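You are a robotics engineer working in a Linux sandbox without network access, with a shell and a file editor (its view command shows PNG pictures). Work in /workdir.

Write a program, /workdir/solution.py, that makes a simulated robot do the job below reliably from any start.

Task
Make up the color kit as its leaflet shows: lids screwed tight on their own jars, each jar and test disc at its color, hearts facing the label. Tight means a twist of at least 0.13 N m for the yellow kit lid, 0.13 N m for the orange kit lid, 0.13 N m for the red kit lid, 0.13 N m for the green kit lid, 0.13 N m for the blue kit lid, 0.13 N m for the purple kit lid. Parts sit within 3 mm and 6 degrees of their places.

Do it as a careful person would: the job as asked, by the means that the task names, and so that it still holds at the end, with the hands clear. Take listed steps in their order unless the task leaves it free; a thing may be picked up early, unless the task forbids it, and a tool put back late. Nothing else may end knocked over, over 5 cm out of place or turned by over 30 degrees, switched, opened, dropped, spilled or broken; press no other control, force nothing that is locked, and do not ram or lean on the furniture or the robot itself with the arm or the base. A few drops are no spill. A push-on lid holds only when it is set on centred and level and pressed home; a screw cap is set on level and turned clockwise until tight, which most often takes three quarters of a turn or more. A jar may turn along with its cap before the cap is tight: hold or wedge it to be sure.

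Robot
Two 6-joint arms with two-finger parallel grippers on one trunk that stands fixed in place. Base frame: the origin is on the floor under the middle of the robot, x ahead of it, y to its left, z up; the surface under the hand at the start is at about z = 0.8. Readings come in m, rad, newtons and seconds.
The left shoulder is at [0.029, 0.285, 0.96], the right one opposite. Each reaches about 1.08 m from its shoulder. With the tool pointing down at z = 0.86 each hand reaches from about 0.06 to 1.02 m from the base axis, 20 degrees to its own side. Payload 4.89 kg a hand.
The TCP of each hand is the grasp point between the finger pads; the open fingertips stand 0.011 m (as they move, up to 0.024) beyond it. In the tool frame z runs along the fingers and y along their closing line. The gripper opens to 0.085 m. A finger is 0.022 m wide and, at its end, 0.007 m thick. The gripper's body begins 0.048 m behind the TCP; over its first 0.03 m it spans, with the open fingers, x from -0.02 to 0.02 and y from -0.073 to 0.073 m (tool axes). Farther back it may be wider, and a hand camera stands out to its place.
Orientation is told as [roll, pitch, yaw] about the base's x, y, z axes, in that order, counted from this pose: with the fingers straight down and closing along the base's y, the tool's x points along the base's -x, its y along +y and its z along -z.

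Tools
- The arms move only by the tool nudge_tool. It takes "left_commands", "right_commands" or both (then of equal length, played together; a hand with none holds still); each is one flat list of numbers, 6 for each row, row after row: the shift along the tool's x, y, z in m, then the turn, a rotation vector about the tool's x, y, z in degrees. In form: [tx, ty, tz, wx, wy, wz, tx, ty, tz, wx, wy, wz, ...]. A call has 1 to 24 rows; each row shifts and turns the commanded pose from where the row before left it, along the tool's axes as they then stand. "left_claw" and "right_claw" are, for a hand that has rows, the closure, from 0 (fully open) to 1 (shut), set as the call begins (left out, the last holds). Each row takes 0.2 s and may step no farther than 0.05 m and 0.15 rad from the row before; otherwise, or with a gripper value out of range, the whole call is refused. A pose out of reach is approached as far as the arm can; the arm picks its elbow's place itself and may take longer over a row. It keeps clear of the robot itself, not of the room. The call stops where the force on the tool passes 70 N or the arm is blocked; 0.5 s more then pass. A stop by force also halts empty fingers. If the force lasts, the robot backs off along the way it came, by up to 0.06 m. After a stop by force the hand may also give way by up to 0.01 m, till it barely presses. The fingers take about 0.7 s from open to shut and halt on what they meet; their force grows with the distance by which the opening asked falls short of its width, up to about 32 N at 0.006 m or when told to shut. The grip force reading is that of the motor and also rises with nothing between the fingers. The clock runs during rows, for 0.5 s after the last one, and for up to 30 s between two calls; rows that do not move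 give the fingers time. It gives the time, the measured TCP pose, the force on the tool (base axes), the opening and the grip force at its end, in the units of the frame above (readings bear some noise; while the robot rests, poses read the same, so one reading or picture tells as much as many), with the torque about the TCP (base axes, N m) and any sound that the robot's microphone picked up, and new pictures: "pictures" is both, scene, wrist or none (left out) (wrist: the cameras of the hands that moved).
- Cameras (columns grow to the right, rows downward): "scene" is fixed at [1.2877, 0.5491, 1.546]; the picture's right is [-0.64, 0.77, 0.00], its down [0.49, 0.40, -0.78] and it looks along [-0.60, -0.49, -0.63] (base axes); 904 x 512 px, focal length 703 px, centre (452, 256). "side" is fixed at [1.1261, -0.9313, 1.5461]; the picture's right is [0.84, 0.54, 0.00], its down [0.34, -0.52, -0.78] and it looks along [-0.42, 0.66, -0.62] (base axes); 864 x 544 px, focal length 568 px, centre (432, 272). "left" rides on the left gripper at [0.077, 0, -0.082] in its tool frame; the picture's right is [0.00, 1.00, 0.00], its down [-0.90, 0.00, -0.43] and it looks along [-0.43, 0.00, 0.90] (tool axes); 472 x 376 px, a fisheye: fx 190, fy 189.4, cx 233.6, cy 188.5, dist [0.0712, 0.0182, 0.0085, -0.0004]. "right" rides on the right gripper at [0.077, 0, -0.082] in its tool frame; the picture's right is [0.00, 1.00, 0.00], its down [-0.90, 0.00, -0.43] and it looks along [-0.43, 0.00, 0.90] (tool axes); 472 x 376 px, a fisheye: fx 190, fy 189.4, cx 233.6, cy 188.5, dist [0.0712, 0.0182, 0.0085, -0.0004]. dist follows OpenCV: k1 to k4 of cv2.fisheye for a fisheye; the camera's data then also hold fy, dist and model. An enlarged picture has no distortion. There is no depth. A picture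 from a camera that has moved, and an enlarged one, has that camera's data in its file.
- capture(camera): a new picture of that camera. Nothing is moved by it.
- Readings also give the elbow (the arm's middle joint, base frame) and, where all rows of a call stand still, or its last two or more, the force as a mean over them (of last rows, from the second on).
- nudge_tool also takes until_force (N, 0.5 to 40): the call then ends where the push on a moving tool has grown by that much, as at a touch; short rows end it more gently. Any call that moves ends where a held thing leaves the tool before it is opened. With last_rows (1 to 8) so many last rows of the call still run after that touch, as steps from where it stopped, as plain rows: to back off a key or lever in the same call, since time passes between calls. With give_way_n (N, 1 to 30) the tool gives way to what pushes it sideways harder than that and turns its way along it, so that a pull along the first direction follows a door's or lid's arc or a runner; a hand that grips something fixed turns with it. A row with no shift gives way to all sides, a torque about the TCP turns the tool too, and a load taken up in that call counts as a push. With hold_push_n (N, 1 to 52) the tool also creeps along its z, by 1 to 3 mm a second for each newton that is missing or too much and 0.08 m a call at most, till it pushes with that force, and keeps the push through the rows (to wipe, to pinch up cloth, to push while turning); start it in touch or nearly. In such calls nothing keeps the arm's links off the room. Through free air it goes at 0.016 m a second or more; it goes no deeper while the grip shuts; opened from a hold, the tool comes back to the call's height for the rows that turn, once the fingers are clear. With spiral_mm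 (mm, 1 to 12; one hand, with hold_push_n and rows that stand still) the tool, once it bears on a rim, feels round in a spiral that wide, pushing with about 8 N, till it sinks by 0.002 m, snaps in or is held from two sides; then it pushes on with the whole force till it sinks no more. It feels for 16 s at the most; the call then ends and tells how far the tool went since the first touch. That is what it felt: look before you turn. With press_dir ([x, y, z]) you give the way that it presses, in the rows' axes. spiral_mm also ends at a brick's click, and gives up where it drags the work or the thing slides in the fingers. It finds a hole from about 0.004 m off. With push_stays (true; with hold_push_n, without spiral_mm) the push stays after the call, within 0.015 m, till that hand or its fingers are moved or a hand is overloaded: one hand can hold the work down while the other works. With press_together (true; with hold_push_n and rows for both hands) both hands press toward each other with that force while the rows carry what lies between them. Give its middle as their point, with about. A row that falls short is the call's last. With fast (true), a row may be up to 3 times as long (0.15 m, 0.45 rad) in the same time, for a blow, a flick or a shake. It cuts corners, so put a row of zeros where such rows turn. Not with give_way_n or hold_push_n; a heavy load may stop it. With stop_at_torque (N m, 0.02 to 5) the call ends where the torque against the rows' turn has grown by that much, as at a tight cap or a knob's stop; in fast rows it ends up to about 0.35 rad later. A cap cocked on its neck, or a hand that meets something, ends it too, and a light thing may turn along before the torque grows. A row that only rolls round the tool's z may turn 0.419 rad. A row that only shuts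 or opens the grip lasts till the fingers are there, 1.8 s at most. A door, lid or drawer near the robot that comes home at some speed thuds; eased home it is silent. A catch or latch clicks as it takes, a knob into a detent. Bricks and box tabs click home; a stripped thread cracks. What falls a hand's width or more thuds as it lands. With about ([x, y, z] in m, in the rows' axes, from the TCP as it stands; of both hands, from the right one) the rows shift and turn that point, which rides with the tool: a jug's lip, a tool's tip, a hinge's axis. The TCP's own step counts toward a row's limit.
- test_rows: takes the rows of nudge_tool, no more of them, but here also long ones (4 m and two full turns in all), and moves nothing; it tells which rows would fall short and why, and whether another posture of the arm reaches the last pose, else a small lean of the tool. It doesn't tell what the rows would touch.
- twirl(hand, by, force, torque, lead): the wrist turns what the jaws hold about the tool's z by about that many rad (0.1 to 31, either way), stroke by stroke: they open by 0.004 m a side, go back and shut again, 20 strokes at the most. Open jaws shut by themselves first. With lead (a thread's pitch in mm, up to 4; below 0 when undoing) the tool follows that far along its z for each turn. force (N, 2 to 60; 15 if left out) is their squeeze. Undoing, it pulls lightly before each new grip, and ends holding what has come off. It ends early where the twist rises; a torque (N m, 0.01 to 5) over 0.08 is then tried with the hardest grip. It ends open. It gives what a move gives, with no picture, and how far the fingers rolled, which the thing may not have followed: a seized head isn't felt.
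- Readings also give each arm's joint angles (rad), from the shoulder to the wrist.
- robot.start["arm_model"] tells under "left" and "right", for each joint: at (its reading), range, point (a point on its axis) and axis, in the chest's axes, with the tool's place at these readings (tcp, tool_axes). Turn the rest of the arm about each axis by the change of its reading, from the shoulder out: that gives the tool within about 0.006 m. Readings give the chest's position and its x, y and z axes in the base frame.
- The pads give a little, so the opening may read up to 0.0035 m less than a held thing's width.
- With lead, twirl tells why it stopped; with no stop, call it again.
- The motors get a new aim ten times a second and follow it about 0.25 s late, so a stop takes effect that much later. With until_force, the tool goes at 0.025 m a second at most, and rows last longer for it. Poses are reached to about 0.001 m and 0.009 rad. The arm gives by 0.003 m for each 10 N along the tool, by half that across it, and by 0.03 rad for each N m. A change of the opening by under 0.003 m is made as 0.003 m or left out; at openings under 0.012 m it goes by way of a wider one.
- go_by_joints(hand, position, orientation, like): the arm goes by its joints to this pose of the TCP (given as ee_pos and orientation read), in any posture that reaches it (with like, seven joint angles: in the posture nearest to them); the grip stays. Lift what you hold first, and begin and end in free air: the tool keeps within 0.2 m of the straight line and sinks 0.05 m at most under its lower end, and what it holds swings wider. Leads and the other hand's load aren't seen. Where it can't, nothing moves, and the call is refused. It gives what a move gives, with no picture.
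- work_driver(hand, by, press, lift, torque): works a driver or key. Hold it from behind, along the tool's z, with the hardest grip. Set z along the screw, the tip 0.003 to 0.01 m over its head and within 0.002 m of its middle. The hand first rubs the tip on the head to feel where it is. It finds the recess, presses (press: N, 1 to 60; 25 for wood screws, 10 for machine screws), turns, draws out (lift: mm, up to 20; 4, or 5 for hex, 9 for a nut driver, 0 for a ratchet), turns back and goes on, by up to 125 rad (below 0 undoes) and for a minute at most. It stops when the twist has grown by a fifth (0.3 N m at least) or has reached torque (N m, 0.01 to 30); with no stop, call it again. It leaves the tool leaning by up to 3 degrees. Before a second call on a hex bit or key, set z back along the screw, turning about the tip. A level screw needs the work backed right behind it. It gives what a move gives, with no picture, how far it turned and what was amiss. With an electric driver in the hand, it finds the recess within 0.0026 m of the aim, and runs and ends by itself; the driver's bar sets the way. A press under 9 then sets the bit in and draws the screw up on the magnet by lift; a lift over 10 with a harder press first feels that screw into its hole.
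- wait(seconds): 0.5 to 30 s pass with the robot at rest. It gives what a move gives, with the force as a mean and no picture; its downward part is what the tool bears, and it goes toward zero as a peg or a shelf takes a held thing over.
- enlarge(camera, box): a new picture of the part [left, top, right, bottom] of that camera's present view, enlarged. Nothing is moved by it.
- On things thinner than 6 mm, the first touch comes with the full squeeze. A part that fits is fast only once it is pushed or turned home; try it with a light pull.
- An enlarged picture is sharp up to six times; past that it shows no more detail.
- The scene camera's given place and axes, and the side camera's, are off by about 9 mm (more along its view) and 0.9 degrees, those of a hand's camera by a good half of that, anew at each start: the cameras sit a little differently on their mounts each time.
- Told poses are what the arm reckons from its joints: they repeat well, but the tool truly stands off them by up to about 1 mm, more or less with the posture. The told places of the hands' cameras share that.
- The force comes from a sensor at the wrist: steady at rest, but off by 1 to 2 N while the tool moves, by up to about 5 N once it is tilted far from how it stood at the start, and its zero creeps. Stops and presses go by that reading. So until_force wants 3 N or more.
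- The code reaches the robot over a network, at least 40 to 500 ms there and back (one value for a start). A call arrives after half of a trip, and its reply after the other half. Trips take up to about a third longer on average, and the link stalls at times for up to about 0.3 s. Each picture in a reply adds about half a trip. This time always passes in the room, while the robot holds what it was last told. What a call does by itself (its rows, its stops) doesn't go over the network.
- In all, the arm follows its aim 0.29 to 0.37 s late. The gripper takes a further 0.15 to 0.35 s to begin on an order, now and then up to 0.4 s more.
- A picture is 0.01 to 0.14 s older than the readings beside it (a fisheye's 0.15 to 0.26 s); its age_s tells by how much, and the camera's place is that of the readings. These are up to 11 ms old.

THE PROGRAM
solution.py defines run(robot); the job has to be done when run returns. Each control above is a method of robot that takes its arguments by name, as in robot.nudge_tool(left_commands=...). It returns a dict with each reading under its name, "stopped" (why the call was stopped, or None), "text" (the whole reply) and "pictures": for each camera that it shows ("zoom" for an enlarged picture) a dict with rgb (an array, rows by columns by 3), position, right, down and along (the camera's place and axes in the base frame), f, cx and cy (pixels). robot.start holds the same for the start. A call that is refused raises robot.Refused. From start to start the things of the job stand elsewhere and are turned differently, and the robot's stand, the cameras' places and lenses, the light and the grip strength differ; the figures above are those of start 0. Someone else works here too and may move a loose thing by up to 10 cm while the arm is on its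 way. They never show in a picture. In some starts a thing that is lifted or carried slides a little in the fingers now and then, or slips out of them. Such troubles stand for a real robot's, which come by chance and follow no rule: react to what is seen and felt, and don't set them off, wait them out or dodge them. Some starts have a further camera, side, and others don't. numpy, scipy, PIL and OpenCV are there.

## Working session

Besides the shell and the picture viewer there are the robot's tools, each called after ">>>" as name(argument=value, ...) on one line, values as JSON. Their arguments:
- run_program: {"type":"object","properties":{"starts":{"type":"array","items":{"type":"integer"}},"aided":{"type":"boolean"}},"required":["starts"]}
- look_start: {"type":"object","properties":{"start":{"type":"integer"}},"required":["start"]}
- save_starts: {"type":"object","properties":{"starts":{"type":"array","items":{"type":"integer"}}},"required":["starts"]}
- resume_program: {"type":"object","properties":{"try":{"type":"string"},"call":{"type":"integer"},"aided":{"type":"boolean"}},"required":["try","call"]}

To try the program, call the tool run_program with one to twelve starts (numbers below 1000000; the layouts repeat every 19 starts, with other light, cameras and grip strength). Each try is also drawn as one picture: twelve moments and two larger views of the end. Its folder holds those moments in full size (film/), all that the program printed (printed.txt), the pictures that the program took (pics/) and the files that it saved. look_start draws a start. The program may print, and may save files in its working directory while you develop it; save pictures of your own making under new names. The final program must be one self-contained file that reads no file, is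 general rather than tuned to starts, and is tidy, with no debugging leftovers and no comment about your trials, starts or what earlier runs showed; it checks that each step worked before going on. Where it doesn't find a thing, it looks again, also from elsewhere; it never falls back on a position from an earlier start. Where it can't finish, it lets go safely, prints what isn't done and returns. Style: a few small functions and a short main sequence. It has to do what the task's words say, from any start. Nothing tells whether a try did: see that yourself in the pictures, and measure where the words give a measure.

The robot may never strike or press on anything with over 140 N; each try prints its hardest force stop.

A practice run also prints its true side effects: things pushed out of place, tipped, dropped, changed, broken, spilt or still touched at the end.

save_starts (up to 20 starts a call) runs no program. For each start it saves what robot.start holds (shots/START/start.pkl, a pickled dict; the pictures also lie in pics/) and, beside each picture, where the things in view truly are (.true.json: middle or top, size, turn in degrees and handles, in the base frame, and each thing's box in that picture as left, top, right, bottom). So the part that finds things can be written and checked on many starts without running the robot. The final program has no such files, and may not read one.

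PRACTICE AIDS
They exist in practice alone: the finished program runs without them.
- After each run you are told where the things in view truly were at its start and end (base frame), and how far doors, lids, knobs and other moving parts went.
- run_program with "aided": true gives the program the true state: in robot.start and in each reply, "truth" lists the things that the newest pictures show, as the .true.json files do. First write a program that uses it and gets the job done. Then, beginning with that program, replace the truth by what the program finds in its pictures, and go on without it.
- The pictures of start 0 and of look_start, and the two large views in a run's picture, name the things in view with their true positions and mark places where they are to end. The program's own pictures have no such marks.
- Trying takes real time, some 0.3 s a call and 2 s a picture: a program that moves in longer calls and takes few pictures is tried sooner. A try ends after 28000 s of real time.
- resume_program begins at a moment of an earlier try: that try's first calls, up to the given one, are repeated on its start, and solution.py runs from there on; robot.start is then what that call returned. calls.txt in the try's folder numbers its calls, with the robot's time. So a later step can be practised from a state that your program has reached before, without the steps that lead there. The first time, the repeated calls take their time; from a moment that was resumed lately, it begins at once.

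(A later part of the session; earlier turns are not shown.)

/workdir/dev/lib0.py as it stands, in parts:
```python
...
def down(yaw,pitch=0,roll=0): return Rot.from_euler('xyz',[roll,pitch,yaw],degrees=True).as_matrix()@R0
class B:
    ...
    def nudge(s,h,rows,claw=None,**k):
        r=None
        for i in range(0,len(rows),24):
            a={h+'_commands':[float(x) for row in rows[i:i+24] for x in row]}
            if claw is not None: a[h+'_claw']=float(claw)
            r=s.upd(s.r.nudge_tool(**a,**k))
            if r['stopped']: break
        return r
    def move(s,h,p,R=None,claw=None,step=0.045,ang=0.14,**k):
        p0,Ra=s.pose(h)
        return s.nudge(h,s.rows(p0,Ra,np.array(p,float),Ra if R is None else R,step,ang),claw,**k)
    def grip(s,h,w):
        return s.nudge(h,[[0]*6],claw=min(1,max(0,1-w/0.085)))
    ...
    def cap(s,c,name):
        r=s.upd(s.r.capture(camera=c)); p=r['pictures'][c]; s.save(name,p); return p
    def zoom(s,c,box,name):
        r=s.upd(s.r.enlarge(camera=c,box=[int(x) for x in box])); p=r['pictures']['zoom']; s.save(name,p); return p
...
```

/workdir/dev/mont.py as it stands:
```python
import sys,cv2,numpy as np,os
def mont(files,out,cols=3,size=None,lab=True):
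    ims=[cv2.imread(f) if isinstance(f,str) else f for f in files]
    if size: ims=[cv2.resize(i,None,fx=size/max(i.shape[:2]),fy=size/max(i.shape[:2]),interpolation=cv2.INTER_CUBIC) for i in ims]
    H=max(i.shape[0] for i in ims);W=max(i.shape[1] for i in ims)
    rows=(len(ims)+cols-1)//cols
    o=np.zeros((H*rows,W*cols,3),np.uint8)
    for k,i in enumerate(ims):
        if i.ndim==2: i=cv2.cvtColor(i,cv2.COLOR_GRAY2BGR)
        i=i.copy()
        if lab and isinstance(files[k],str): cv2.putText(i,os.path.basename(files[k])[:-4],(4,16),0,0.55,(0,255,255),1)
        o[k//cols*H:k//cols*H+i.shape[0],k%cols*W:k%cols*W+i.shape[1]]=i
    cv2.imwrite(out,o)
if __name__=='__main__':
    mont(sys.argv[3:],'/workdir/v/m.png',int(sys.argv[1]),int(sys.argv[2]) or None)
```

View /workdir/v/m.png

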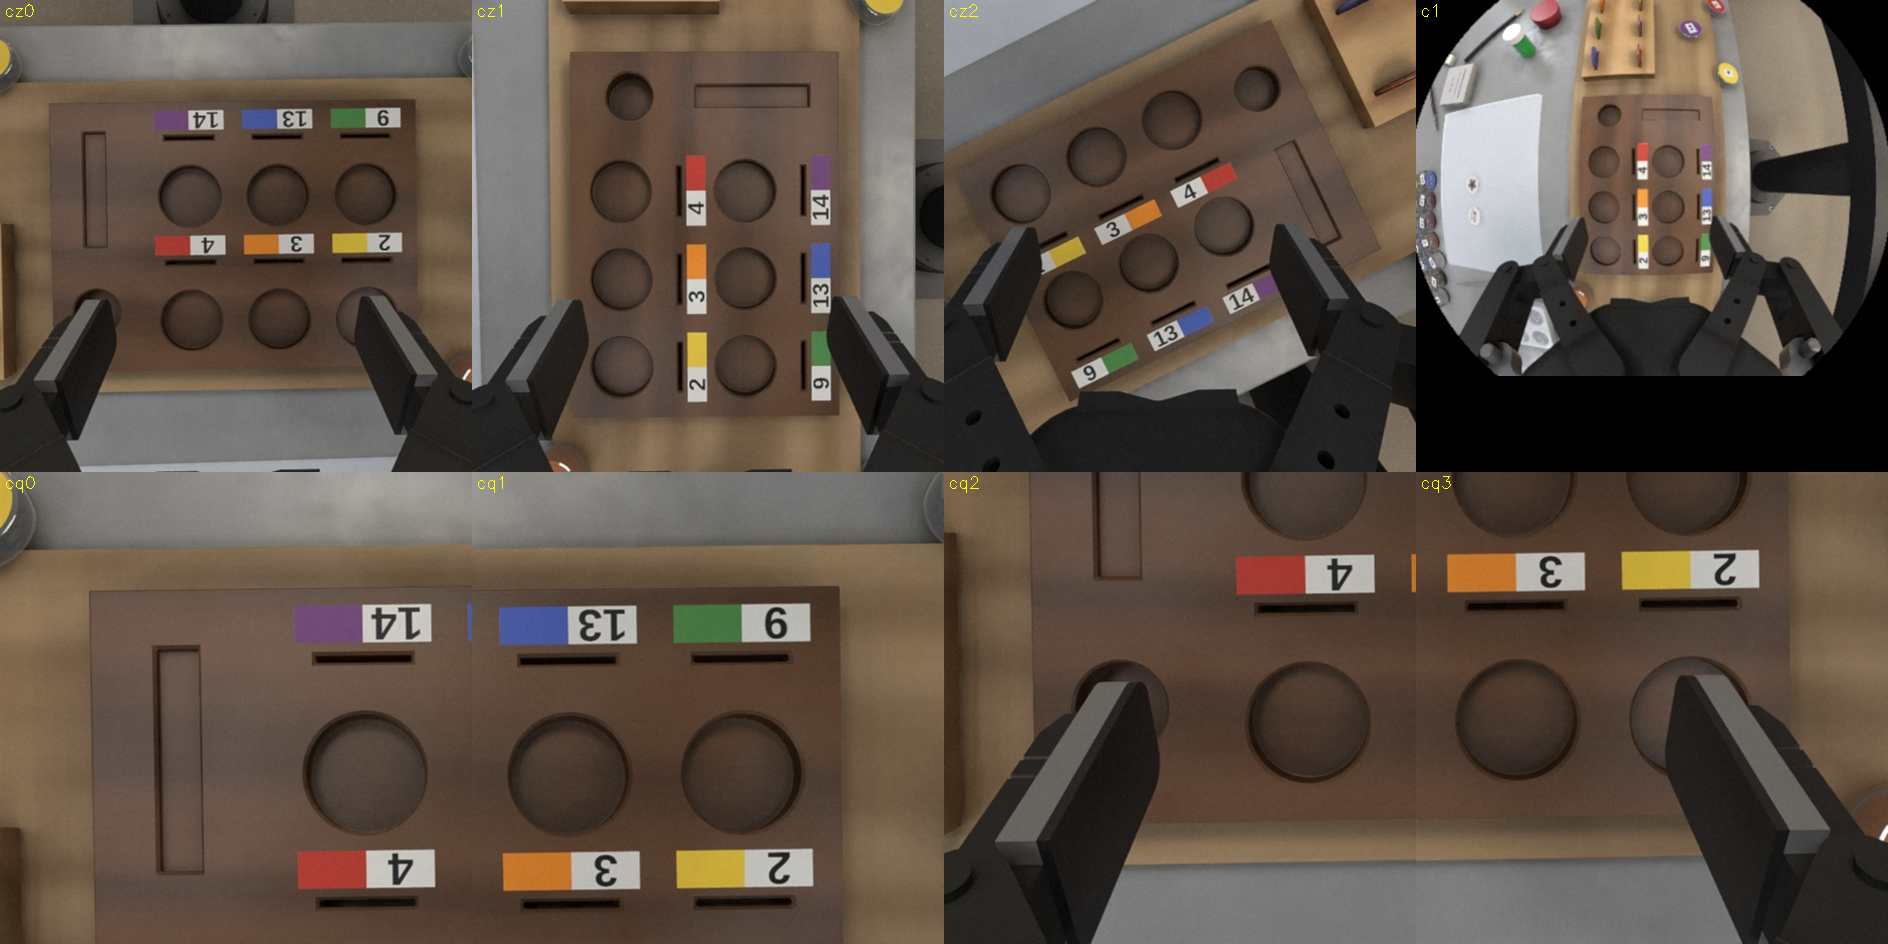

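```bash
cd /workdir; cat > dev/rect.py <<'E'
import sys; sys.path.insert(0,'/workdir/dev')
from lib0 import *
d='/workdir/runs/004_start0/'
p,l=pickle.load(open(d+'cz1.pkl','rb'))
# homography from the rack's top corners, found on a large copy
im=cv2.resize(p['rgb'][:,:,::-1],None,fx=4,fy=4,interpolation=cv2.INTER_CUBIC)
cv2.imwrite('/workdir/v/a.png',im[150:1750,300:1550])
E
python3 dev/rect.py
```

```text
(no output)
```

View /workdir/v/a.png

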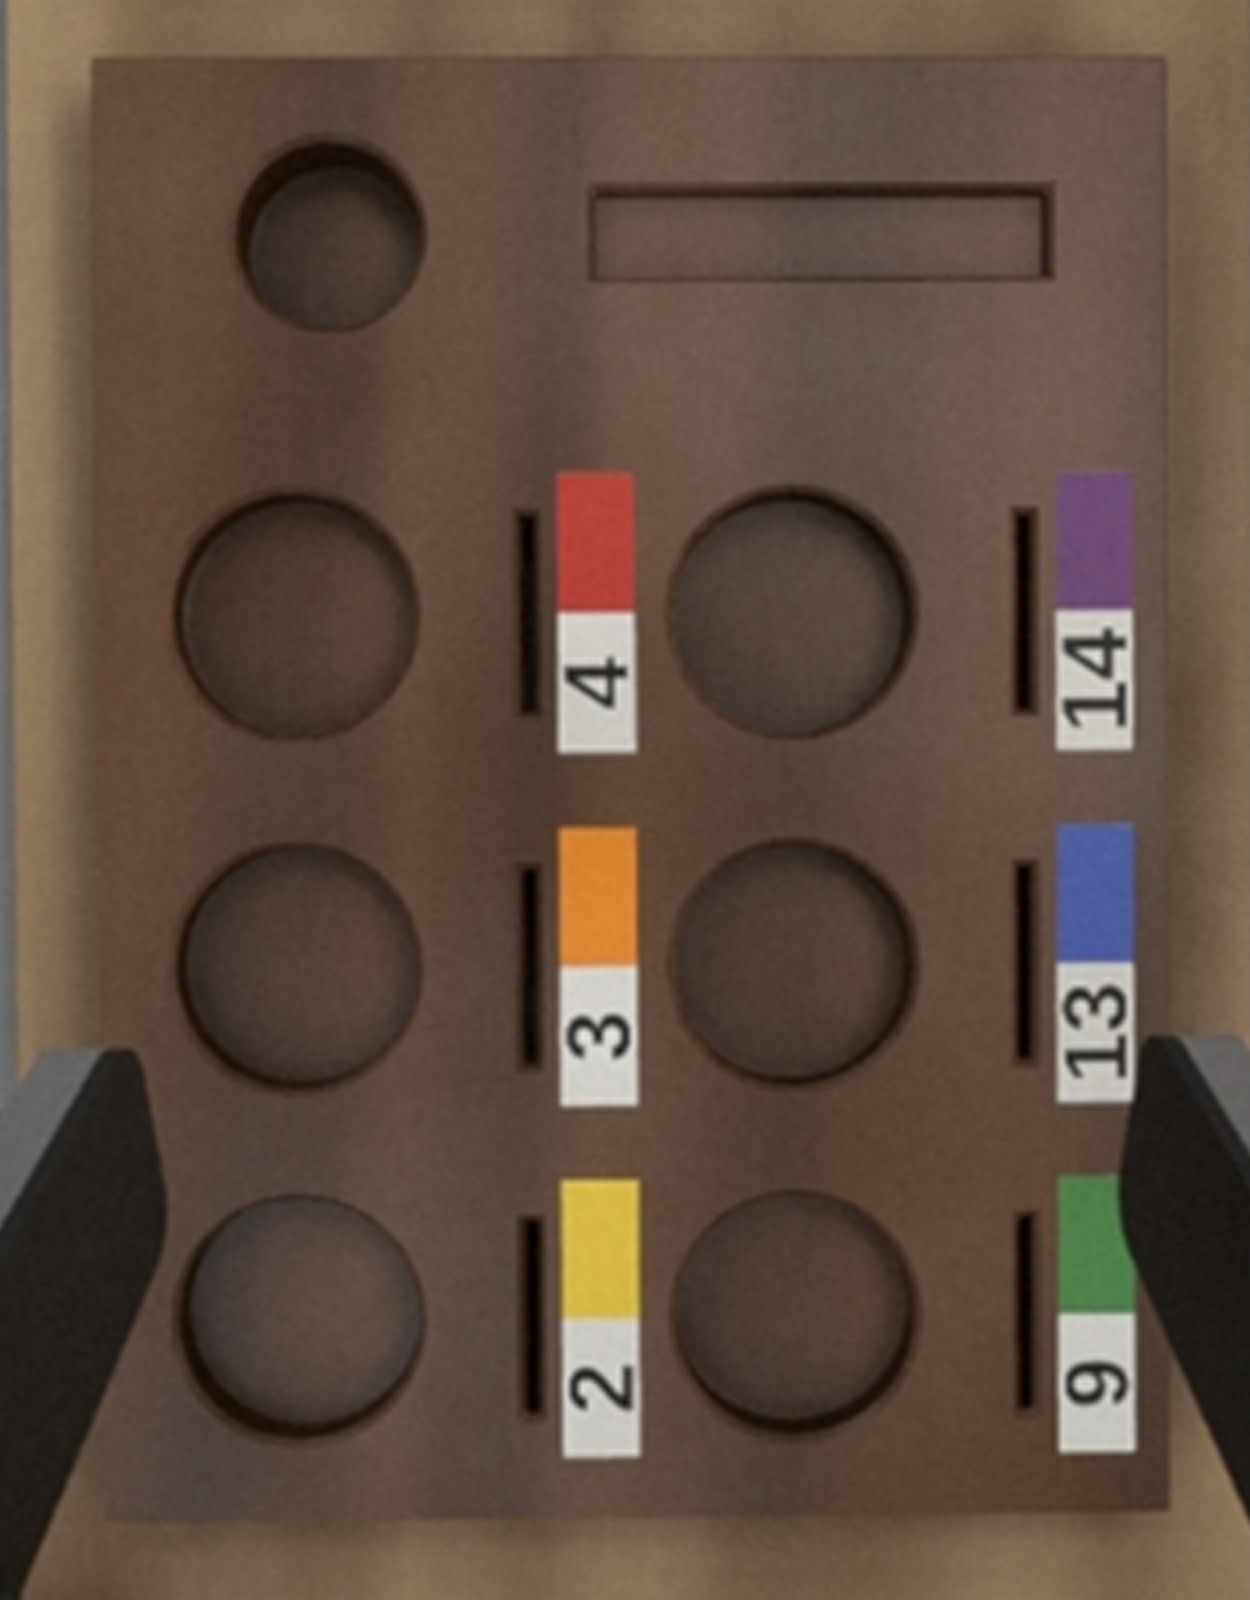

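```bash
cd /workdir; python3 - <<'E'
import numpy as np, cv2
src=np.float32([[92,59],[1167,57],[1170,1509],[106,1522]])
dst=np.float32([[85,-116],[-85,-116],[-85,116],[85,116]])
H=cv2.getPerspectiveTransform(src,dst)
def f(n,*p): print(n,np.round(cv2.perspectiveTransform(np.float32([p]),H)[0],1).tolist())
f('red label',(556,472),(634,472),(636,752),(558,753),(596,611))
f('orange',(559,827),(637,827),(638,1105),(560,1106),(598,965))
f('yellow',(561,1179),(640,1179),(641,1456),(563,1457),(601,1318))
f('purple',(1056,472),(1133,472),(1134,749),(1057,750),(1095,609))
f('green',(1058,1176),(1136,1451),(1059,1452),(1097,1313))
f('slot red',(514,508),(541,717),(527,612))
f('slot purple',(1011,505),(1039,715),(1025,610))
f('slot green',(1013,1210),(1038,1413),(1025,1312))
f('pocket red',(173,614),(421,614),(297,488),(297,741))
f('pocket purple',(667,612),(918,612),(792,485),(792,738))
f('pocket yellow',(178,1318),(427,1318),(302,1192),(302,1443))
f('pocket green',(671,1313),(919,1313),(795,1188),(795,1437))
f('bottle',(235,233),(428,233),(331,134),(331,332))
f('block',(587,183),(1055,181),(1055,281),(588,282))
E
```

```text
red label [[12.399999618530273, -50.599998474121094], [-0.0, -50.599998474121094], [-0.10000000149011612, -6.099999904632568], [12.300000190734863, -6.0], [6.199999809265137, -28.600000381469727]]
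orange [[12.199999809265137, 5.699999809265137], [-0.20000000298023224, 5.800000190734863], [-0.10000000149011612, 50.20000076293945], [12.399999618530273, 50.20000076293945], [6.199999809265137, 27.799999237060547]]
yellow [[12.300000190734863, 61.900001525878906], [-0.30000001192092896, 62.0], [-0.20000000298023224, 106.4000015258789], [12.199999809265137, 106.5], [6.0, 84.19999694824219]]
purple [[-67.0999984741211, -50.29999923706055], [-79.4000015258789, -50.20000076293945], [-79.5, -6.099999904632568], [-67.19999694824219, -6.0], [-73.30000305175781, -28.399999618530273]]
green [[-67.0999984741211, 62.20000076293945], [-79.5, 106.5999984741211], [-67.19999694824219, 106.5999984741211], [-73.30000305175781, 84.30000305175781]]
slot red [[19.0, -45.0], [15.0, -11.800000190734863], [17.100000381469727, -28.5]]
slot purple [[-59.900001525878906, -45.0], [-64.30000305175781, -11.600000381469727], [-62.099998474121094, -28.299999237060547]]
slot green [[-59.900001525878906, 67.5999984741211], [-63.79999923706055, 100.30000305175781], [-61.79999923706055, 84.0]]
pocket red [[73.0999984741211, -28.5], [33.900001525878906, -28.299999237060547], [53.29999923706055, -48.29999923706055], [53.70000076293945, -8.199999809265137]]
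pocket purple [[-5.099999904632568, -28.299999237060547], [-45.099998474121094, -28.100000381469727], [-25.100000381469727, -48.400001525878906], [-24.899999618530273, -8.199999809265137]]
pocket yellow [[73.30000305175781, 83.5], [33.79999923706055, 83.9000015258789], [53.5, 63.599998474121094], [53.79999923706055, 103.69999694824219]]
pocket green [[-5.099999904632568, 83.5], [-44.79999923706055, 84.0], [-25.0, 63.70000076293945], [-24.799999237060547, 103.69999694824219]]
bottle [[62.79999923706055, -88.5999984741211], [32.29999923706055, -88.5], [47.5, -104.0999984741211], [47.79999923706055, -72.9000015258789]]
block [[7.199999809265137, -96.30000305175781], [-67.0999984741211, -96.4000015258789], [-67.0999984741211, -80.5999984741211], [7.099999904632568, -80.69999694824219]]
```

```bash
cd /workdir; cat > dev/e1.py <<'E'
def show(b,h,tag,r=None):
    l=b.last
    print(tag,l['clock'],l[h+'_ee_pos'],l[h+'_orientation'],'F',l[h+'_force'],'T',l[h+'_torque'],'w',l[h+'_gripper_width'],l[h+'_grip_force'],'|',l['stopped'],[x for x in l['text'].split('\n') if not x.startswith(('left_','right_','chest','clock'))])
def run(robot):
    b=B(robot)
    T=b.truth
    rk=T('color kit rack'); a=np.radians(rk['yaw']+90); Rr=Rot.from_euler('z',a).as_matrix()
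    pocket=np.array(rk['centre'])+Rr@[0.0535,0.084,0]
    j=np.array(T('yellow kit jar')['centre']); lid=np.array(T('yellow kit lid')['centre'])
    h='left'
    b.move(h,[j[0],j[1],0.90],down(45),claw=1-0.055/0.085); show(b,h,'hover')
    b.move(h,[j[0],j[1],0.841],down(45)); show(b,h,'down')
    b.grip(h,0); show(b,h,'grip')
    b.move(h,[j[0],j[1],0.89],down(45)); show(b,h,'lift')
    c=b.cap(h,'j0'); b.zoom(h,[164,150,304,290],'j1')
    b.move(h,[pocket[0],pocket[1],0.89],down(0)); show(b,h,'over')
    b.move(h,[pocket[0],pocket[1],0.86],down(0)); show(b,h,'over')
    b.zoom(h,[164,150,304,290],'j2')
    b.move(h,[pocket[0],pocket[1],0.84],down(0),until_force=5,step=0.002); show(b,h,'touch')
    b.zoom(h,[164,150,304,290],'j3')
    b.grip(h,0.05); show(b,h,'open')
    b.move(h,[pocket[0],pocket[1],0.90],down(0)); b.cap(h,'j4'); print(T('yellow kit jar'))
    j=np.array(T('yellow kit jar')['centre'])
    b.move(h,[0.5,0.35,1.0],down(0))
    h='right'
    b.move(h,[lid[0],lid[1],0.89],down(0),claw=1-0.055/0.085); show(b,h,'hover')
    b.move(h,[lid[0],lid[1],0.832],down(0)); show(b,h,'down')
    b.grip(h,0); show(b,h,'grip')
    b.move(h,[lid[0],lid[1],0.89],down(0)); show(b,h,'lift')
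    b.zoom(h,[164,150,304,290],'l1')
    b.move(h,[j[0],j[1],0.89],down(90)); show(b,h,'over')
    b.move(h,[j[0],j[1],0.874],down(90)); show(b,h,'over')
    b.zoom(h,[164,150,304,290],'l2')
    b.move(h,[j[0],j[1],0.85],down(90),until_force=4,step=0.002); show(b,h,'touch')
    b.zoom(h,[164,150,304,290],'l3')
    print(b.last.keys())
    for i in range(5):
        b.nudge(h,[[0,0,0,0,0,8]]*6,hold_push_n=10,stop_at_torque=0.2); show(b,h,'turn')
    b.cap(h,'l4'); print(T('yellow kit jar'),T('yellow kit lid'))
E
cat dev/lib0.py dev/e1.py > solution.py
```

```text
(no output)
```

>>> run_program(starts=[2], aided=true)

```text
start 2: the program ran to its end; ended at 42 s after 31 calls; force stops 0; side effects: kit lid is still touched; picture: runs/005_start2/film.png
truly, at the start (base frame, m): color kit rack middle [0.584, 0.053, 0.813], turned -89.0 degrees; yellow kit jar middle [0.578, 0.306, 0.82], turned -89.0 degrees; yellow test disc middle [0.602, -0.23, 0.826], turned -89.0 degrees; orange kit jar middle [0.648, 0.235, 0.82], turned -89.0 degrees; orange test disc middle [0.662, -0.228, 0.826], turned -89.0 degrees; red kit jar middle [0.6, 0.395, 0.82], turned -112.0 degrees; red test disc middle [0.599, -0.12, 0.826], turned -89.0 degrees; green kit jar middle [0.669, 0.434, 0.82], turned 94.0 degrees; green test disc middle [0.66, -0.173, 0.826], turned -89.0 degrees; blue kit jar middle [0.58, 0.234, 0.82], turned -89.0 degrees; blue test disc middle [0.659, -0.118, 0.826], turned -89.0 degrees; purple kit jar middle [0.646, 0.307, 0.82], turned -89.0 degrees; purple test disc middle [0.6, -0.175, 0.826], turned -89.0 degrees; green kit bottle middle [0.686, -0.299, 0.834], turned -42.0 degrees; graphite block middle [0.552, -0.3, 0.812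], turned -86.0 degrees; yellow kit lid middle [0.522, -0.119, 0.811], turned -112.0 degrees
truly, at the end (base frame, m): color kit rack middle [0.584, 0.053, 0.813], turned -89.0 degrees; yellow kit jar middle [0.637, 0.138, 0.828], turned -139.0 degrees; yellow test disc middle [0.602, -0.23, 0.826], turned -89.0 degrees; orange kit jar middle [0.648, 0.235, 0.82], turned -89.0 degrees; orange test disc middle [0.662, -0.228, 0.826], turned -89.0 degrees; red kit jar middle [0.6, 0.395, 0.82], turned -112.0 degrees; red test disc middle [0.599, -0.12, 0.826], turned -89.0 degrees; green kit jar middle [0.669, 0.434, 0.82], turned 94.0 degrees; green test disc middle [0.66, -0.173, 0.826], turned -89.0 degrees; blue kit jar middle [0.58, 0.234, 0.82], turned -89.0 degrees; blue test disc middle [0.659, -0.119, 0.826], turned -89.0 degrees; purple kit jar middle [0.646, 0.307, 0.82], turned -89.0 degrees; purple test disc middle [0.6, -0.175, 0.826], turned -89.0 degrees; green kit bottle middle [0.687, -0.299, 0.834], turned -42.0 degrees; graphite block middle [0.552, -0.3, 0.812], turned -86.0 degrees; yellow kit lid middle [0.637, 0.138, 0.841], turned 107.0 degrees
0.002, 0.002, 1.576] F [-0.2, -0.5, 0.2] T [0.09, -0.02, 0.0] w 0.038 33.7 | stopped in row 9 (right hand): the force on the tool changed by as much as was asked; the commanded pose now lies on the row's line, as far along as the tool got ["right joints allow a turn about the tool's z of: [4.014, -2.094]", "stopped in row 9 (right hand): the force on the tool changed by as much as was asked; the commanded pose now lies on the row's line, as far along as the tool got"]
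dict_keys(['stopped', 'text', 'clock', 'left_ee_pos', 'left_orientation', 'left_force', 'left_torque', 'left_gripper_width', 'left_grip_force', 'left_joint angles', 'left_elbow', 'right_ee_pos', 'right_orientation', 'right_force', 'right_torque', 'right_gripper_width', 'right_grip_force', 'right_joint angles', 'right_elbow', 'chest position', 'chest axes', 'truth', 'pictures', 'arm_model', "left joints allow a turn about the tool's z of", 'left_mean force', 'right_mean force', 'taken', '3.00 times; it has an f, cx and cy of its own', 'stopped in row 8 (left hand)', "right joints allow a turn about the tool's z of", 'stopped in row 9 (right hand)'])
turn 33.5 [0.6366, 0.1381, 0.8631] [0.003, -0.003, 0.744] F [-2.4, 0.2, 9.5] T [0.01, 0.0, 0.04] w 0.038 33.8 | None ["right joints allow a turn about the tool's z of: [3.142, -2.793]"]
turn 35.5 [0.6368, 0.1386, 0.8628] [0.003, -0.001, -0.096] F [0.9, 0.9, 8.8] T [0.0, 0.01, 0.03] w 0.038 34.3 | None ["right joints allow a turn about the tool's z of: [2.269, -3.665]"]
turn 37.5 [0.637, 0.1387, 0.8625] [0.002, 0.0, -0.937] F [0.2, 0.6, 10.7] T [0.05, -0.06, 0.03] w 0.038 33.7 | None ["right joints allow a turn about the tool's z of: [1.396, -4.538]"]
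turn 39.5 [0.6373, 0.1385, 0.8623] [0.003, 0.003, -1.773] F [0.6, 0.4, 10.9] T [0.0, 0.11, 0.03] w 0.038 33.9 | None ["right joints allow a turn about the tool's z of: [0.698, -5.411]"]
turn 41.5 [0.6377, 0.1382, 0.8621] [-0.003, 0.002, -2.463] F [-1.6, 1.5, 10.6] T [0.0, -0.19, 0.02] w 0.038 34.0 | None ['right hand out of reach, approached as far as the arm can: row 6 (row 6: joint 6 at its end (1 is at the shoulder); short by 0.0 m and 0.14 rad)', "right joints allow a turn about the tool's z of: [0.0, -6.109]"]
{'name': 'yellow kit jar', 'centre': [0.637, 0.138, 0.828], 'size': [0.037, 0.037, 0.028], 'yaw': -139.0, 'tilt': 0, 'foot_top_z': [0.814, 0.842]} {'name': 'yellow kit lid', 'centre': [0.637, 0.138, 0.841], 'size': [0.038, 0.038, 0.01], 'yaw': 107.0, 'tilt': 0, 'foot_top_z': [0.836, 0.846]}
```

```bash
cd /workdir; cd runs/005*; cat printed.txt; python3 ../../dev/mont.py 4 0 j0.png j1.png j2.png j3.png l1.png l2.png l3.png l4.png
```

```text
hover 2.0 [0.5779, 0.3062, 0.8999] [-0.002, 0.006, 0.785] F [-0.1, -0.4, 0.5] T [0.08, -0.01, 0.0] w 0.0552 0.0 | None ["left joints allow a turn about the tool's z of: [3.665, -2.269]"]
down 3.2 [0.5783, 0.3055, 0.8406] [0.0, -0.005, 0.784] F [0.3, -0.5, 0.1] T [0.08, 0.03, 0.02] w 0.0552 0.2 | None ["left joints allow a turn about the tool's z of: [3.665, -2.269]"]
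grip 5.4 [0.5783, 0.3055, 0.8407] [-0.002, -0.005, 0.784] F [-0.1, 0.0, 0.1] T [0.02, -0.03, 0.01] w 0.0368 33.6 | None ["left joints allow a turn about the tool's z of: [3.665, -2.269]"]
lift 6.6 [0.5778, 0.3065, 0.8906] [0.004, 0.0, 0.784] F [-0.1, -0.5, 0.0] T [0.09, -0.01, -0.01] w 0.0368 34.0 | None ["left joints allow a turn about the tool's z of: [3.665, -2.269]"]
over 9.2 [0.6366, 0.1377, 0.8893] [0.005, -0.002, 0.005] F [-0.5, 0.0, -0.5] T [0.01, -0.08, 0.01] w 0.0368 33.2 | None ["left joints allow a turn about the tool's z of: [3.316, -2.793]"]
over 10.2 [0.6365, 0.1378, 0.8606] [-0.005, 0.0, -0.002] F [-0.4, -0.4, 0.1] T [0.06, -0.06, -0.01] w 0.0368 34.0 | None ["left joints allow a turn about the tool's z of: [3.142, -2.793]"]
touch 12.8 [0.6366, 0.1381, 0.849] [-0.005, 0.0, -0.002] F [-0.4, -0.4, 0.5] T [0.07, -0.06, 0.0] w 0.0368 33.5 | stopped in row 8 (left hand): the force on the tool changed by as much as was asked; the commanded pose now lies on the row's line, as far along as the tool got ["left joints allow a turn about the tool's z of: [3.316, -2.793]", "stopped in row 8 (left hand): the force on the tool changed by as much as was asked; the commanded pose now lies on the row's line, as far along as the tool got"]
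open 14.5 [0.6366, 0.1381, 0.8489] [-0.005, 0.0, -0.002] F [-0.2, -0.4, 0.3] T [0.09, -0.02, 0.0] w 0.0504 0.1 | None ["left joints allow a turn about the tool's z of: [3.316, -2.793]"]
{'name': 'yellow kit jar', 'centre': [0.637, 0.138, 0.828], 'size': [0.037, 0.037, 0.028], 'yaw': -134.0, 'tilt': 0, 'foot_top_z': [0.814, 0.842]}
hover 20.0 [0.5218, -0.1187, 0.8899] [-0.002, -0.002, 0.0] F [0.2, -0.3, 0.3] T [0.06, 0.01, 0.02] w 0.0552 0.0 | None ["right joints allow a turn about the tool's z of: [2.618, -3.316]"]
down 21.2 [0.5221, -0.1192, 0.8325] [0.0, 0.0, 0.0] F [0.2, -0.6, 0.1] T [0.11, 0.03, 0.02] w 0.0552 0.0 | None ["right joints allow a turn about the tool's z of: [2.618, -3.316]"]
grip 22.8 [0.5224, -0.1194, 0.8323] [0.0, 0.0, 0.0] F [0.1, -0.7, 0.5] T [0.1, 0.01, 0.02] w 0.038 34.0 | None ["right joints allow a turn about the tool's z of: [2.618, -3.316]"]
lift 24.0 [0.5216, -0.1193, 0.8899] [0.0, 0.0, 0.0] F [0.3, -0.4, -0.3] T [0.06, 0.05, -0.02] w 0.038 33.8 | None ["right joints allow a turn about the tool's z of: [2.618, -3.316]"]
over 27.5 [0.6372, 0.1387, 0.8899] [-0.004, -0.004, 1.569] F [-0.4, -0.3, -0.2] T [0.05, -0.07, -0.01] w 0.038 34.5 | None ["right joints allow a turn about the tool's z of: [4.014, -2.094]"]
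over 28.5 [0.6365, 0.1377, 0.874] [0.004, 0.004, 1.567] F [0.2, -0.6, -0.2] T [0.1, 0.02, -0.01] w 0.038 33.7 | None ["right joints allow a turn about the tool's z of: [4.014, -2.094]"]
touch 31.3 [0.6364, 0.1378, 0.8634] [0.002, 0.002, 1.576] F [-0.2, -0.5, 0.2] T [0.09, -0.02, 0.0] w 0.038 33.7 | stopped in row 9 (right hand): the force on the tool changed by as much as was asked; the commanded pose now lies on the row's line, as far along as the tool got ["right joints allow a turn about the tool's z of: [4.014, -2.094]", "stopped in row 9 (right hand): the force on the tool changed by as much as was asked; the commanded pose now lies on the row's line, as far along as the tool got"]
dict_keys(['stopped', 'text', 'clock', 'left_ee_pos', 'left_orientation', 'left_force', 'left_torque', 'left_gripper_width', 'left_grip_force', 'left_joint angles', 'left_elbow', 'right_ee_pos', 'right_orientation', 'right_force', 'right_torque', 'right_gripper_width', 'right_grip_force', 'right_joint angles', 'right_elbow', 'chest position', 'chest axes', 'truth', 'pictures', 'arm_model', "left joints allow a turn about the tool's z of", 'left_mean force', 'right_mean force', 'taken', '3.00 times; it has an f, cx and cy of its own', 'stopped in row 8 (left hand)', "right joints allow a turn about the tool's z of", 'stopped in row 9 (right hand)'])
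turn 33.5 [0.6366, 0.1381, 0.8631] [0.003, -0.003, 0.744] F [-2.4, 0.2, 9.5] T [0.01, 0.0, 0.04] w 0.038 33.8 | None ["right joints allow a turn about the tool's z of: [3.142, -2.793]"]
turn 35.5 [0.6368, 0.1386, 0.8628] [0.003, -0.001, -0.096] F [0.9, 0.9, 8.8] T [0.0, 0.01, 0.03] w 0.038 34.3 | None ["right joints allow a turn about the tool's z of: [2.269, -3.665]"]
turn 37.5 [0.637, 0.1387, 0.8625] [0.002, 0.0, -0.937] F [0.2, 0.6, 10.7] T [0.05, -0.06, 0.03] w 0.038 33.7 | None ["right joints allow a turn about the tool's z of: [1.396, -4.538]"]
turn 39.5 [0.6373, 0.1385, 0.8623] [0.003, 0.003, -1.773] F [0.6, 0.4, 10.9] T [0.0, 0.11, 0.03] w 0.038 33.9 | None ["right joints allow a turn about the tool's z of: [0.698, -5.411]"]
turn 41.5 [0.6377, 0.1382, 0.8621] [-0.003, 0.002, -2.463] F [-1.6, 1.5, 10.6] T [0.0, -0.19, 0.02] w 0.038 34.0 | None ['right hand out of reach, approached as far as the arm can: row 6 (row 6: joint 6 at its end (1 is at the shoulder); short by 0.0 m and 0.14 rad)', "right joints allow a turn about the tool's z of: [0.0, -6.109]"]
{'name': 'yellow kit jar', 'centre': [0.637, 0.138, 0.828], 'size': [0.037, 0.037, 0.028], 'yaw': -139.0, 'tilt': 0, 'foot_top_z': [0.814, 0.842]} {'name': 'yellow kit lid', 'centre': [0.637, 0.138, 0.841], 'size': [0.038, 0.038, 0.01], 'yaw': 107.0, 'tilt': 0, 'foot_top_z': [0.836, 0.846]}
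```

View /workdir/v/m.png

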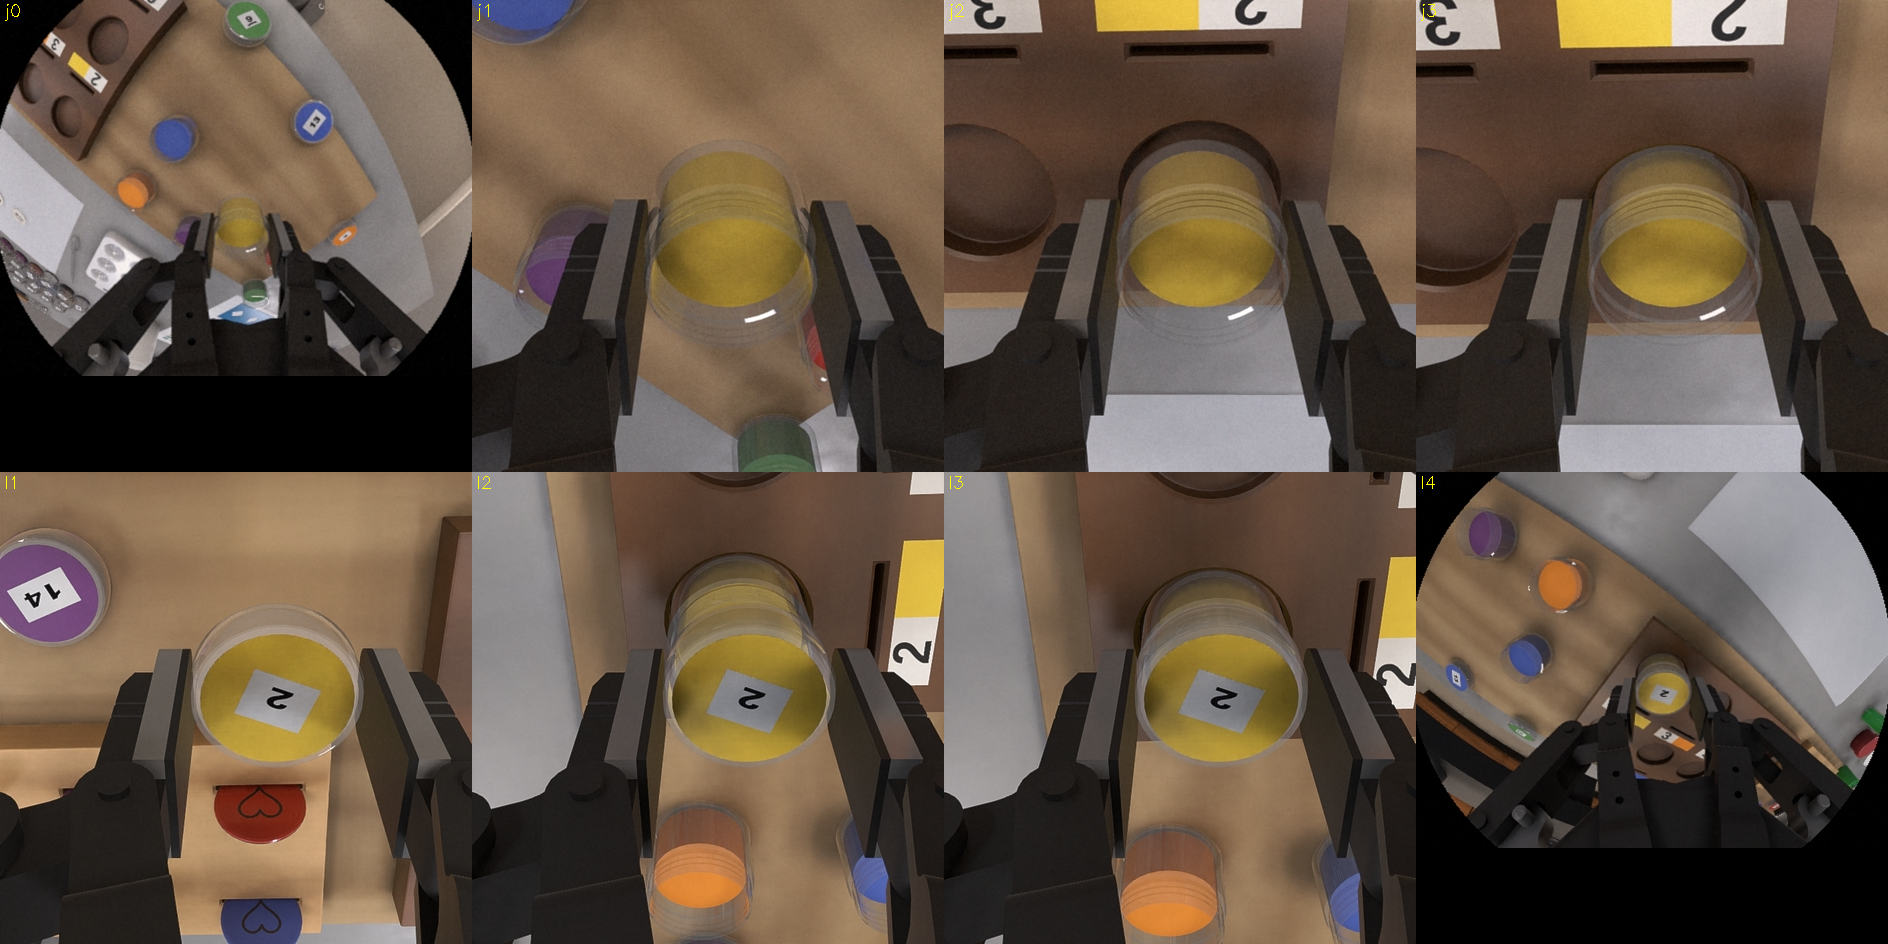

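```bash
cd /workdir; cat >> dev/lib0.py <<'E'
def show(b,h,tag):
    l=b.last
    print(tag,l['clock'],l[h+'_ee_pos'],l[h+'_orientation'],'F',l[h+'_force'],'T',l[h+'_torque'],'w',l[h+'_gripper_width'],l[h+'_grip_force'],'|',(l['stopped'] or '')[:90],[x[:150] for x in l['text'].split('\n') if not x.startswith(('left','right','chest','clock','stopped'))])
E
cat > dev/e1.py <<'E'
def run(robot):
    b=B(robot)
    T=b.truth
    h='right'
    def tr(n):
        b.cap(h,n); print([(t['centre'],t['yaw']) for t in (T('yellow kit jar'),T('yellow kit lid'),T('color kit rack'))])
    j=np.array([0.6368,0.1382])
    b.grip(h,0.047); show(b,h,'open')
    b.nudge(h,[[0,0,0,0,0,-22]]*14); show(b,h,'back')
    b.grip(h,0); show(b,h,'grip')
    tr('a0')
    for i in range(6):
        r=b.nudge(h,[[0,0,0,0,0,5]]*6,hold_push_n=10,stop_at_torque=0.2); show(b,h,'turn')
        if r['stopped']: break
        if i%2: tr('a1')
    tr('a1')
    for F in (20,30,40):
        b.nudge(h,[[0,0,0,0,0,0]]*4,hold_push_n=F); show(b,h,'press')
        r=b.nudge(h,[[0,0,0,0,0,2]]*12,hold_push_n=F,stop_at_torque=0.3); show(b,h,'turn%d'%F)
        tr('a2')
E
cat dev/lib0.py dev/e1.py > solution.py; tail -3 runs/005*/calls.txt
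```

```text
29 39.5 s nudge_tool
30 41.5 s nudge_tool
31 41.7 s capture
```

>>> resume_program(try="005_start2", call=31, aided=true)

```text
start 2: the program ran to its end; ended at 77 s after 23 calls; force stops 0; side effects: kit jar is still touched; kit lid is still touched; picture: runs/006_start2/film.png
truly, at the start (base frame, m): color kit rack middle [0.584, 0.053, 0.813], turned -89.0 degrees; yellow kit jar middle [0.578, 0.306, 0.82], turned -89.0 degrees; yellow test disc middle [0.602, -0.23, 0.826], turned -89.0 degrees; orange kit jar middle [0.648, 0.235, 0.82], turned -89.0 degrees; orange test disc middle [0.662, -0.228, 0.826], turned -89.0 degrees; red kit jar middle [0.6, 0.395, 0.82], turned -112.0 degrees; red test disc middle [0.599, -0.12, 0.826], turned -89.0 degrees; green kit jar middle [0.669, 0.434, 0.82], turned 94.0 degrees; green test disc middle [0.66, -0.173, 0.826], turned -89.0 degrees; blue kit jar middle [0.58, 0.234, 0.82], turned -89.0 degrees; blue test disc middle [0.659, -0.118, 0.826], turned -89.0 degrees; purple kit jar middle [0.646, 0.307, 0.82], turned -89.0 degrees; purple test disc middle [0.6, -0.175, 0.826], turned -89.0 degrees; green kit bottle middle [0.686, -0.299, 0.834], turned -42.0 degrees; graphite block middle [0.552, -0.3, 0.812], turned -86.0 degrees; yellow kit lid middle [0.522, -0.119, 0.811], turned -112.0 degrees
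truly, at the end (base frame, m): color kit rack middle [0.585, 0.054, 0.813], turned -89.0 degrees; yellow kit jar middle [0.638, 0.139, 0.828], turned -145.0 degrees; yellow test disc middle [0.602, -0.23, 0.826], turned -89.0 degrees; orange kit jar middle [0.648, 0.235, 0.82], turned -89.0 degrees; orange test disc middle [0.662, -0.228, 0.826], turned -89.0 degrees; red kit jar middle [0.6, 0.395, 0.82], turned -112.0 degrees; red test disc middle [0.6, -0.12, 0.826], turned -89.0 degrees; green kit jar middle [0.67, 0.434, 0.82], turned 94.0 degrees; green test disc middle [0.661, -0.173, 0.826], turned -89.0 degrees; blue kit jar middle [0.58, 0.234, 0.82], turned -89.0 degrees; blue test disc middle [0.66, -0.118, 0.826], turned -89.0 degrees; purple kit jar middle [0.646, 0.307, 0.82], turned -89.0 degrees; purple test disc middle [0.601, -0.175, 0.826], turned -89.0 degrees; green kit bottle middle [0.687, -0.299, 0.834], turned -42.0 degrees; graphite block middle [0.553, -0.3, 0.812], turned -86.0 degrees; yellow kit lid middle [0.638, 0.139, 0.839], turned -119.0 degrees
2.902] F [0.0, -0.2, -0.4] T [0.02, 0.01, 0.01] w 0.0468 0.0 |  []
grip 49.2 [0.6369, 0.1377, 0.8569] [0.002, -0.002, 2.901] F [-0.1, -0.1, -0.3] T [0.02, 0.01, 0.01] w 0.0376 33.9 |  []
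[([0.637, 0.138, 0.828], -139.0), ([0.637, 0.138, 0.841], 107.0), ([0.584, 0.053, 0.813], -89.0)]
turn 51.5 [0.6372, 0.1381, 0.8566] [0.0, 0.0, 2.376] F [-1.5, -1.7, 8.6] T [-0.01, 0.13, 0.03] w 0.0376 33.1 |  []
turn 53.5 [0.6376, 0.138, 0.8564] [-0.002, -0.002, 1.857] F [0.1, 0.2, 7.9] T [-0.01, 0.07, 0.03] w 0.0376 33.5 |  []
[([0.637, 0.138, 0.828], -141.0), ([0.637, 0.138, 0.84], 47.0), ([0.584, 0.053, 0.813], -89.0)]
turn 55.9 [0.6377, 0.1378, 0.8562] [-0.002, -0.003, 1.331] F [1.2, -1.4, 10.7] T [-0.01, 0.08, 0.04] w 0.0376 33.8 |  []
turn 58.0 [0.6376, 0.1378, 0.856] [0.0, -0.004, 0.81] F [1.6, -1.0, 8.8] T [-0.08, 0.05, 0.04] w 0.0376 33.3 |  []
[([0.637, 0.138, 0.828], -143.0), ([0.637, 0.138, 0.84], -13.0), ([0.584, 0.053, 0.813], -89.0)]
turn 60.3 [0.6374, 0.1377, 0.8557] [0.0, -0.003, 0.288] F [1.1, -1.6, 10.4] T [-0.01, 0.09, 0.03] w 0.0376 33.7 |  []
turn 62.3 [0.6373, 0.1378, 0.8556] [0.004, -0.003, -0.239] F [-0.1, 0.4, 8.2] T [-0.01, 0.02, 0.04] w 0.0376 33.9 |  []
[([0.637, 0.138, 0.828], -144.0), ([0.636, 0.138, 0.84], -73.0), ([0.584, 0.053, 0.813], -89.0)]
[([0.637, 0.138, 0.828], -144.0), ([0.636, 0.138, 0.84], -73.0), ([0.584, 0.053, 0.813], -89.0)]
press 64.5 [0.6374, 0.1379, 0.8555] [0.004, -0.004, -0.241] F [-2.1, -1.2, 19.7] T [-0.07, 0.1, 0.01] w 0.0376 33.8 |  []
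turn20 67.7 [0.6377, 0.1381, 0.8553] [0.002, -0.002, -0.654] F [-0.9, -2.6, 19.9] T [-0.02, 0.05, 0.04] w 0.0376 33.4 |  []
[([0.637, 0.139, 0.828], -145.0), ([0.637, 0.139, 0.839], -96.0), ([0.584, 0.053, 0.813], -89.0)]
press 69.6 [0.6379, 0.1383, 0.8553] [0.003, -0.002, -0.654] F [-4.0, -2.7, 29.3] T [-0.06, 0.1, 0.01] w 0.0376 33.7 |  []
turn30 73.2 [0.6381, 0.1382, 0.8494] [0.012, 0.002, -1.073] F [-0.7, -2.5, 28.3] T [-0.06, 0.09, 0.08] w 0.0372 32.9 |  []
[([0.637, 0.139, 0.828], -145.0), ([0.637, 0.139, 0.839], -118.0), ([0.585, 0.053, 0.813], -89.0)]
press 75.1 [0.6382, 0.1386, 0.844] [0.003, 0.002, -1.077] F [-3.0, -1.6, 37.1] T [-0.25, 0.39, -0.02] w 0.0372 33.1 |  []
turn40 76.2 [0.6386, 0.1382, 0.8441] [0.0, -0.002, -1.091] F [-1.2, -1.9, 3.1] T [-0.03, 0.02, -0.03] w 0.0372 32.8 | stopped in row 3 (right hand): the torque grew by the amount asked; the commanded pose is  []
[([0.638, 0.139, 0.828], -145.0), ([0.638, 0.139, 0.839], -119.0), ([0.585, 0.054, 0.813], -89.0)]
```

```bash
cd /workdir; cat runs/006*/printed.txt
```

```text
open 43.6 [0.6375, 0.138, 0.862] [-0.004, 0.002, -2.462] F [-0.4, -0.2, -0.2] T [0.03, -0.07, 0.0] w 0.0468 0.0 |  []
back 47.2 [0.6369, 0.1377, 0.8568] [0.002, -0.002, 2.902] F [0.0, -0.2, -0.4] T [0.02, 0.01, 0.01] w 0.0468 0.0 |  []
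grip 49.2 [0.6369, 0.1377, 0.8569] [0.002, -0.002, 2.901] F [-0.1, -0.1, -0.3] T [0.02, 0.01, 0.01] w 0.0376 33.9 |  []
[([0.637, 0.138, 0.828], -139.0), ([0.637, 0.138, 0.841], 107.0), ([0.584, 0.053, 0.813], -89.0)]
turn 51.5 [0.6372, 0.1381, 0.8566] [0.0, 0.0, 2.376] F [-1.5, -1.7, 8.6] T [-0.01, 0.13, 0.03] w 0.0376 33.1 |  []
turn 53.5 [0.6376, 0.138, 0.8564] [-0.002, -0.002, 1.857] F [0.1, 0.2, 7.9] T [-0.01, 0.07, 0.03] w 0.0376 33.5 |  []
[([0.637, 0.138, 0.828], -141.0), ([0.637, 0.138, 0.84], 47.0), ([0.584, 0.053, 0.813], -89.0)]
turn 55.9 [0.6377, 0.1378, 0.8562] [-0.002, -0.003, 1.331] F [1.2, -1.4, 10.7] T [-0.01, 0.08, 0.04] w 0.0376 33.8 |  []
turn 58.0 [0.6376, 0.1378, 0.856] [0.0, -0.004, 0.81] F [1.6, -1.0, 8.8] T [-0.08, 0.05, 0.04] w 0.0376 33.3 |  []
[([0.637, 0.138, 0.828], -143.0), ([0.637, 0.138, 0.84], -13.0), ([0.584, 0.053, 0.813], -89.0)]
turn 60.3 [0.6374, 0.1377, 0.8557] [0.0, -0.003, 0.288] F [1.1, -1.6, 10.4] T [-0.01, 0.09, 0.03] w 0.0376 33.7 |  []
turn 62.3 [0.6373, 0.1378, 0.8556] [0.004, -0.003, -0.239] F [-0.1, 0.4, 8.2] T [-0.01, 0.02, 0.04] w 0.0376 33.9 |  []
[([0.637, 0.138, 0.828], -144.0), ([0.636, 0.138, 0.84], -73.0), ([0.584, 0.053, 0.813], -89.0)]
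[([0.637, 0.138, 0.828], -144.0), ([0.636, 0.138, 0.84], -73.0), ([0.584, 0.053, 0.813], -89.0)]
press 64.5 [0.6374, 0.1379, 0.8555] [0.004, -0.004, -0.241] F [-2.1, -1.2, 19.7] T [-0.07, 0.1, 0.01] w 0.0376 33.8 |  []
turn20 67.7 [0.6377, 0.1381, 0.8553] [0.002, -0.002, -0.654] F [-0.9, -2.6, 19.9] T [-0.02, 0.05, 0.04] w 0.0376 33.4 |  []
[([0.637, 0.139, 0.828], -145.0), ([0.637, 0.139, 0.839], -96.0), ([0.584, 0.053, 0.813], -89.0)]
press 69.6 [0.6379, 0.1383, 0.8553] [0.003, -0.002, -0.654] F [-4.0, -2.7, 29.3] T [-0.06, 0.1, 0.01] w 0.0376 33.7 |  []
turn30 73.2 [0.6381, 0.1382, 0.8494] [0.012, 0.002, -1.073] F [-0.7, -2.5, 28.3] T [-0.06, 0.09, 0.08] w 0.0372 32.9 |  []
[([0.637, 0.139, 0.828], -145.0), ([0.637, 0.139, 0.839], -118.0), ([0.585, 0.053, 0.813], -89.0)]
press 75.1 [0.6382, 0.1386, 0.844] [0.003, 0.002, -1.077] F [-3.0, -1.6, 37.1] T [-0.25, 0.39, -0.02] w 0.0372 33.1 |  []
turn40 76.2 [0.6386, 0.1382, 0.8441] [0.0, -0.002, -1.091] F [-1.2, -1.9, 3.1] T [-0.03, 0.02, -0.03] w 0.0372 32.8 | stopped in row 3 (right hand): the torque grew by the amount asked; the commanded pose is  []
[([0.638, 0.139, 0.828], -145.0), ([0.638, 0.139, 0.839], -119.0), ([0.585, 0.054, 0.813], -89.0)]
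```

```bash
cd /workdir; python3 - <<'E'
s=open('dev/lib0.py').read()
s=s.replace("print(tag,l['clock'],","print(tag,'rt%.0f'%(time.time()-b.t0),l['clock'],")
open('dev/lib0.py','w').write(s)
E
cat > dev/e1.py <<'E'
def run(robot):
    b=B(robot)
    T=b.truth
    h='right'
    def tr(n):
        b.cap(h,n); print([(t['centre'],t['yaw']) for t in (T('yellow kit jar'),T('yellow kit lid'),T('color kit rack'))])
    b.nudge(h,[[0,0,-0.005,0,0,0],[0]*6],claw=1-0.047/0.085); show(b,h,'open')
    b.nudge(h,[[0,0,0,0,0,-22]]*14); show(b,h,'back')
    b.grip(h,0); show(b,h,'grip')
    r=b.nudge(h,[[0,0,0,0,0,20]]*10,hold_push_n=12,stop_at_torque=0.1); show(b,h,'turn')
    tr('a1')
    for i in range(7):
        r=b.nudge(h,[[0,0,0,0,0,4]]*3,hold_push_n=20,stop_at_torque=0.3); show(b,h,'turn')
        tr('a2')
E
cat dev/lib0.py dev/e1.py > solution.py
```

```text
(no output)
```

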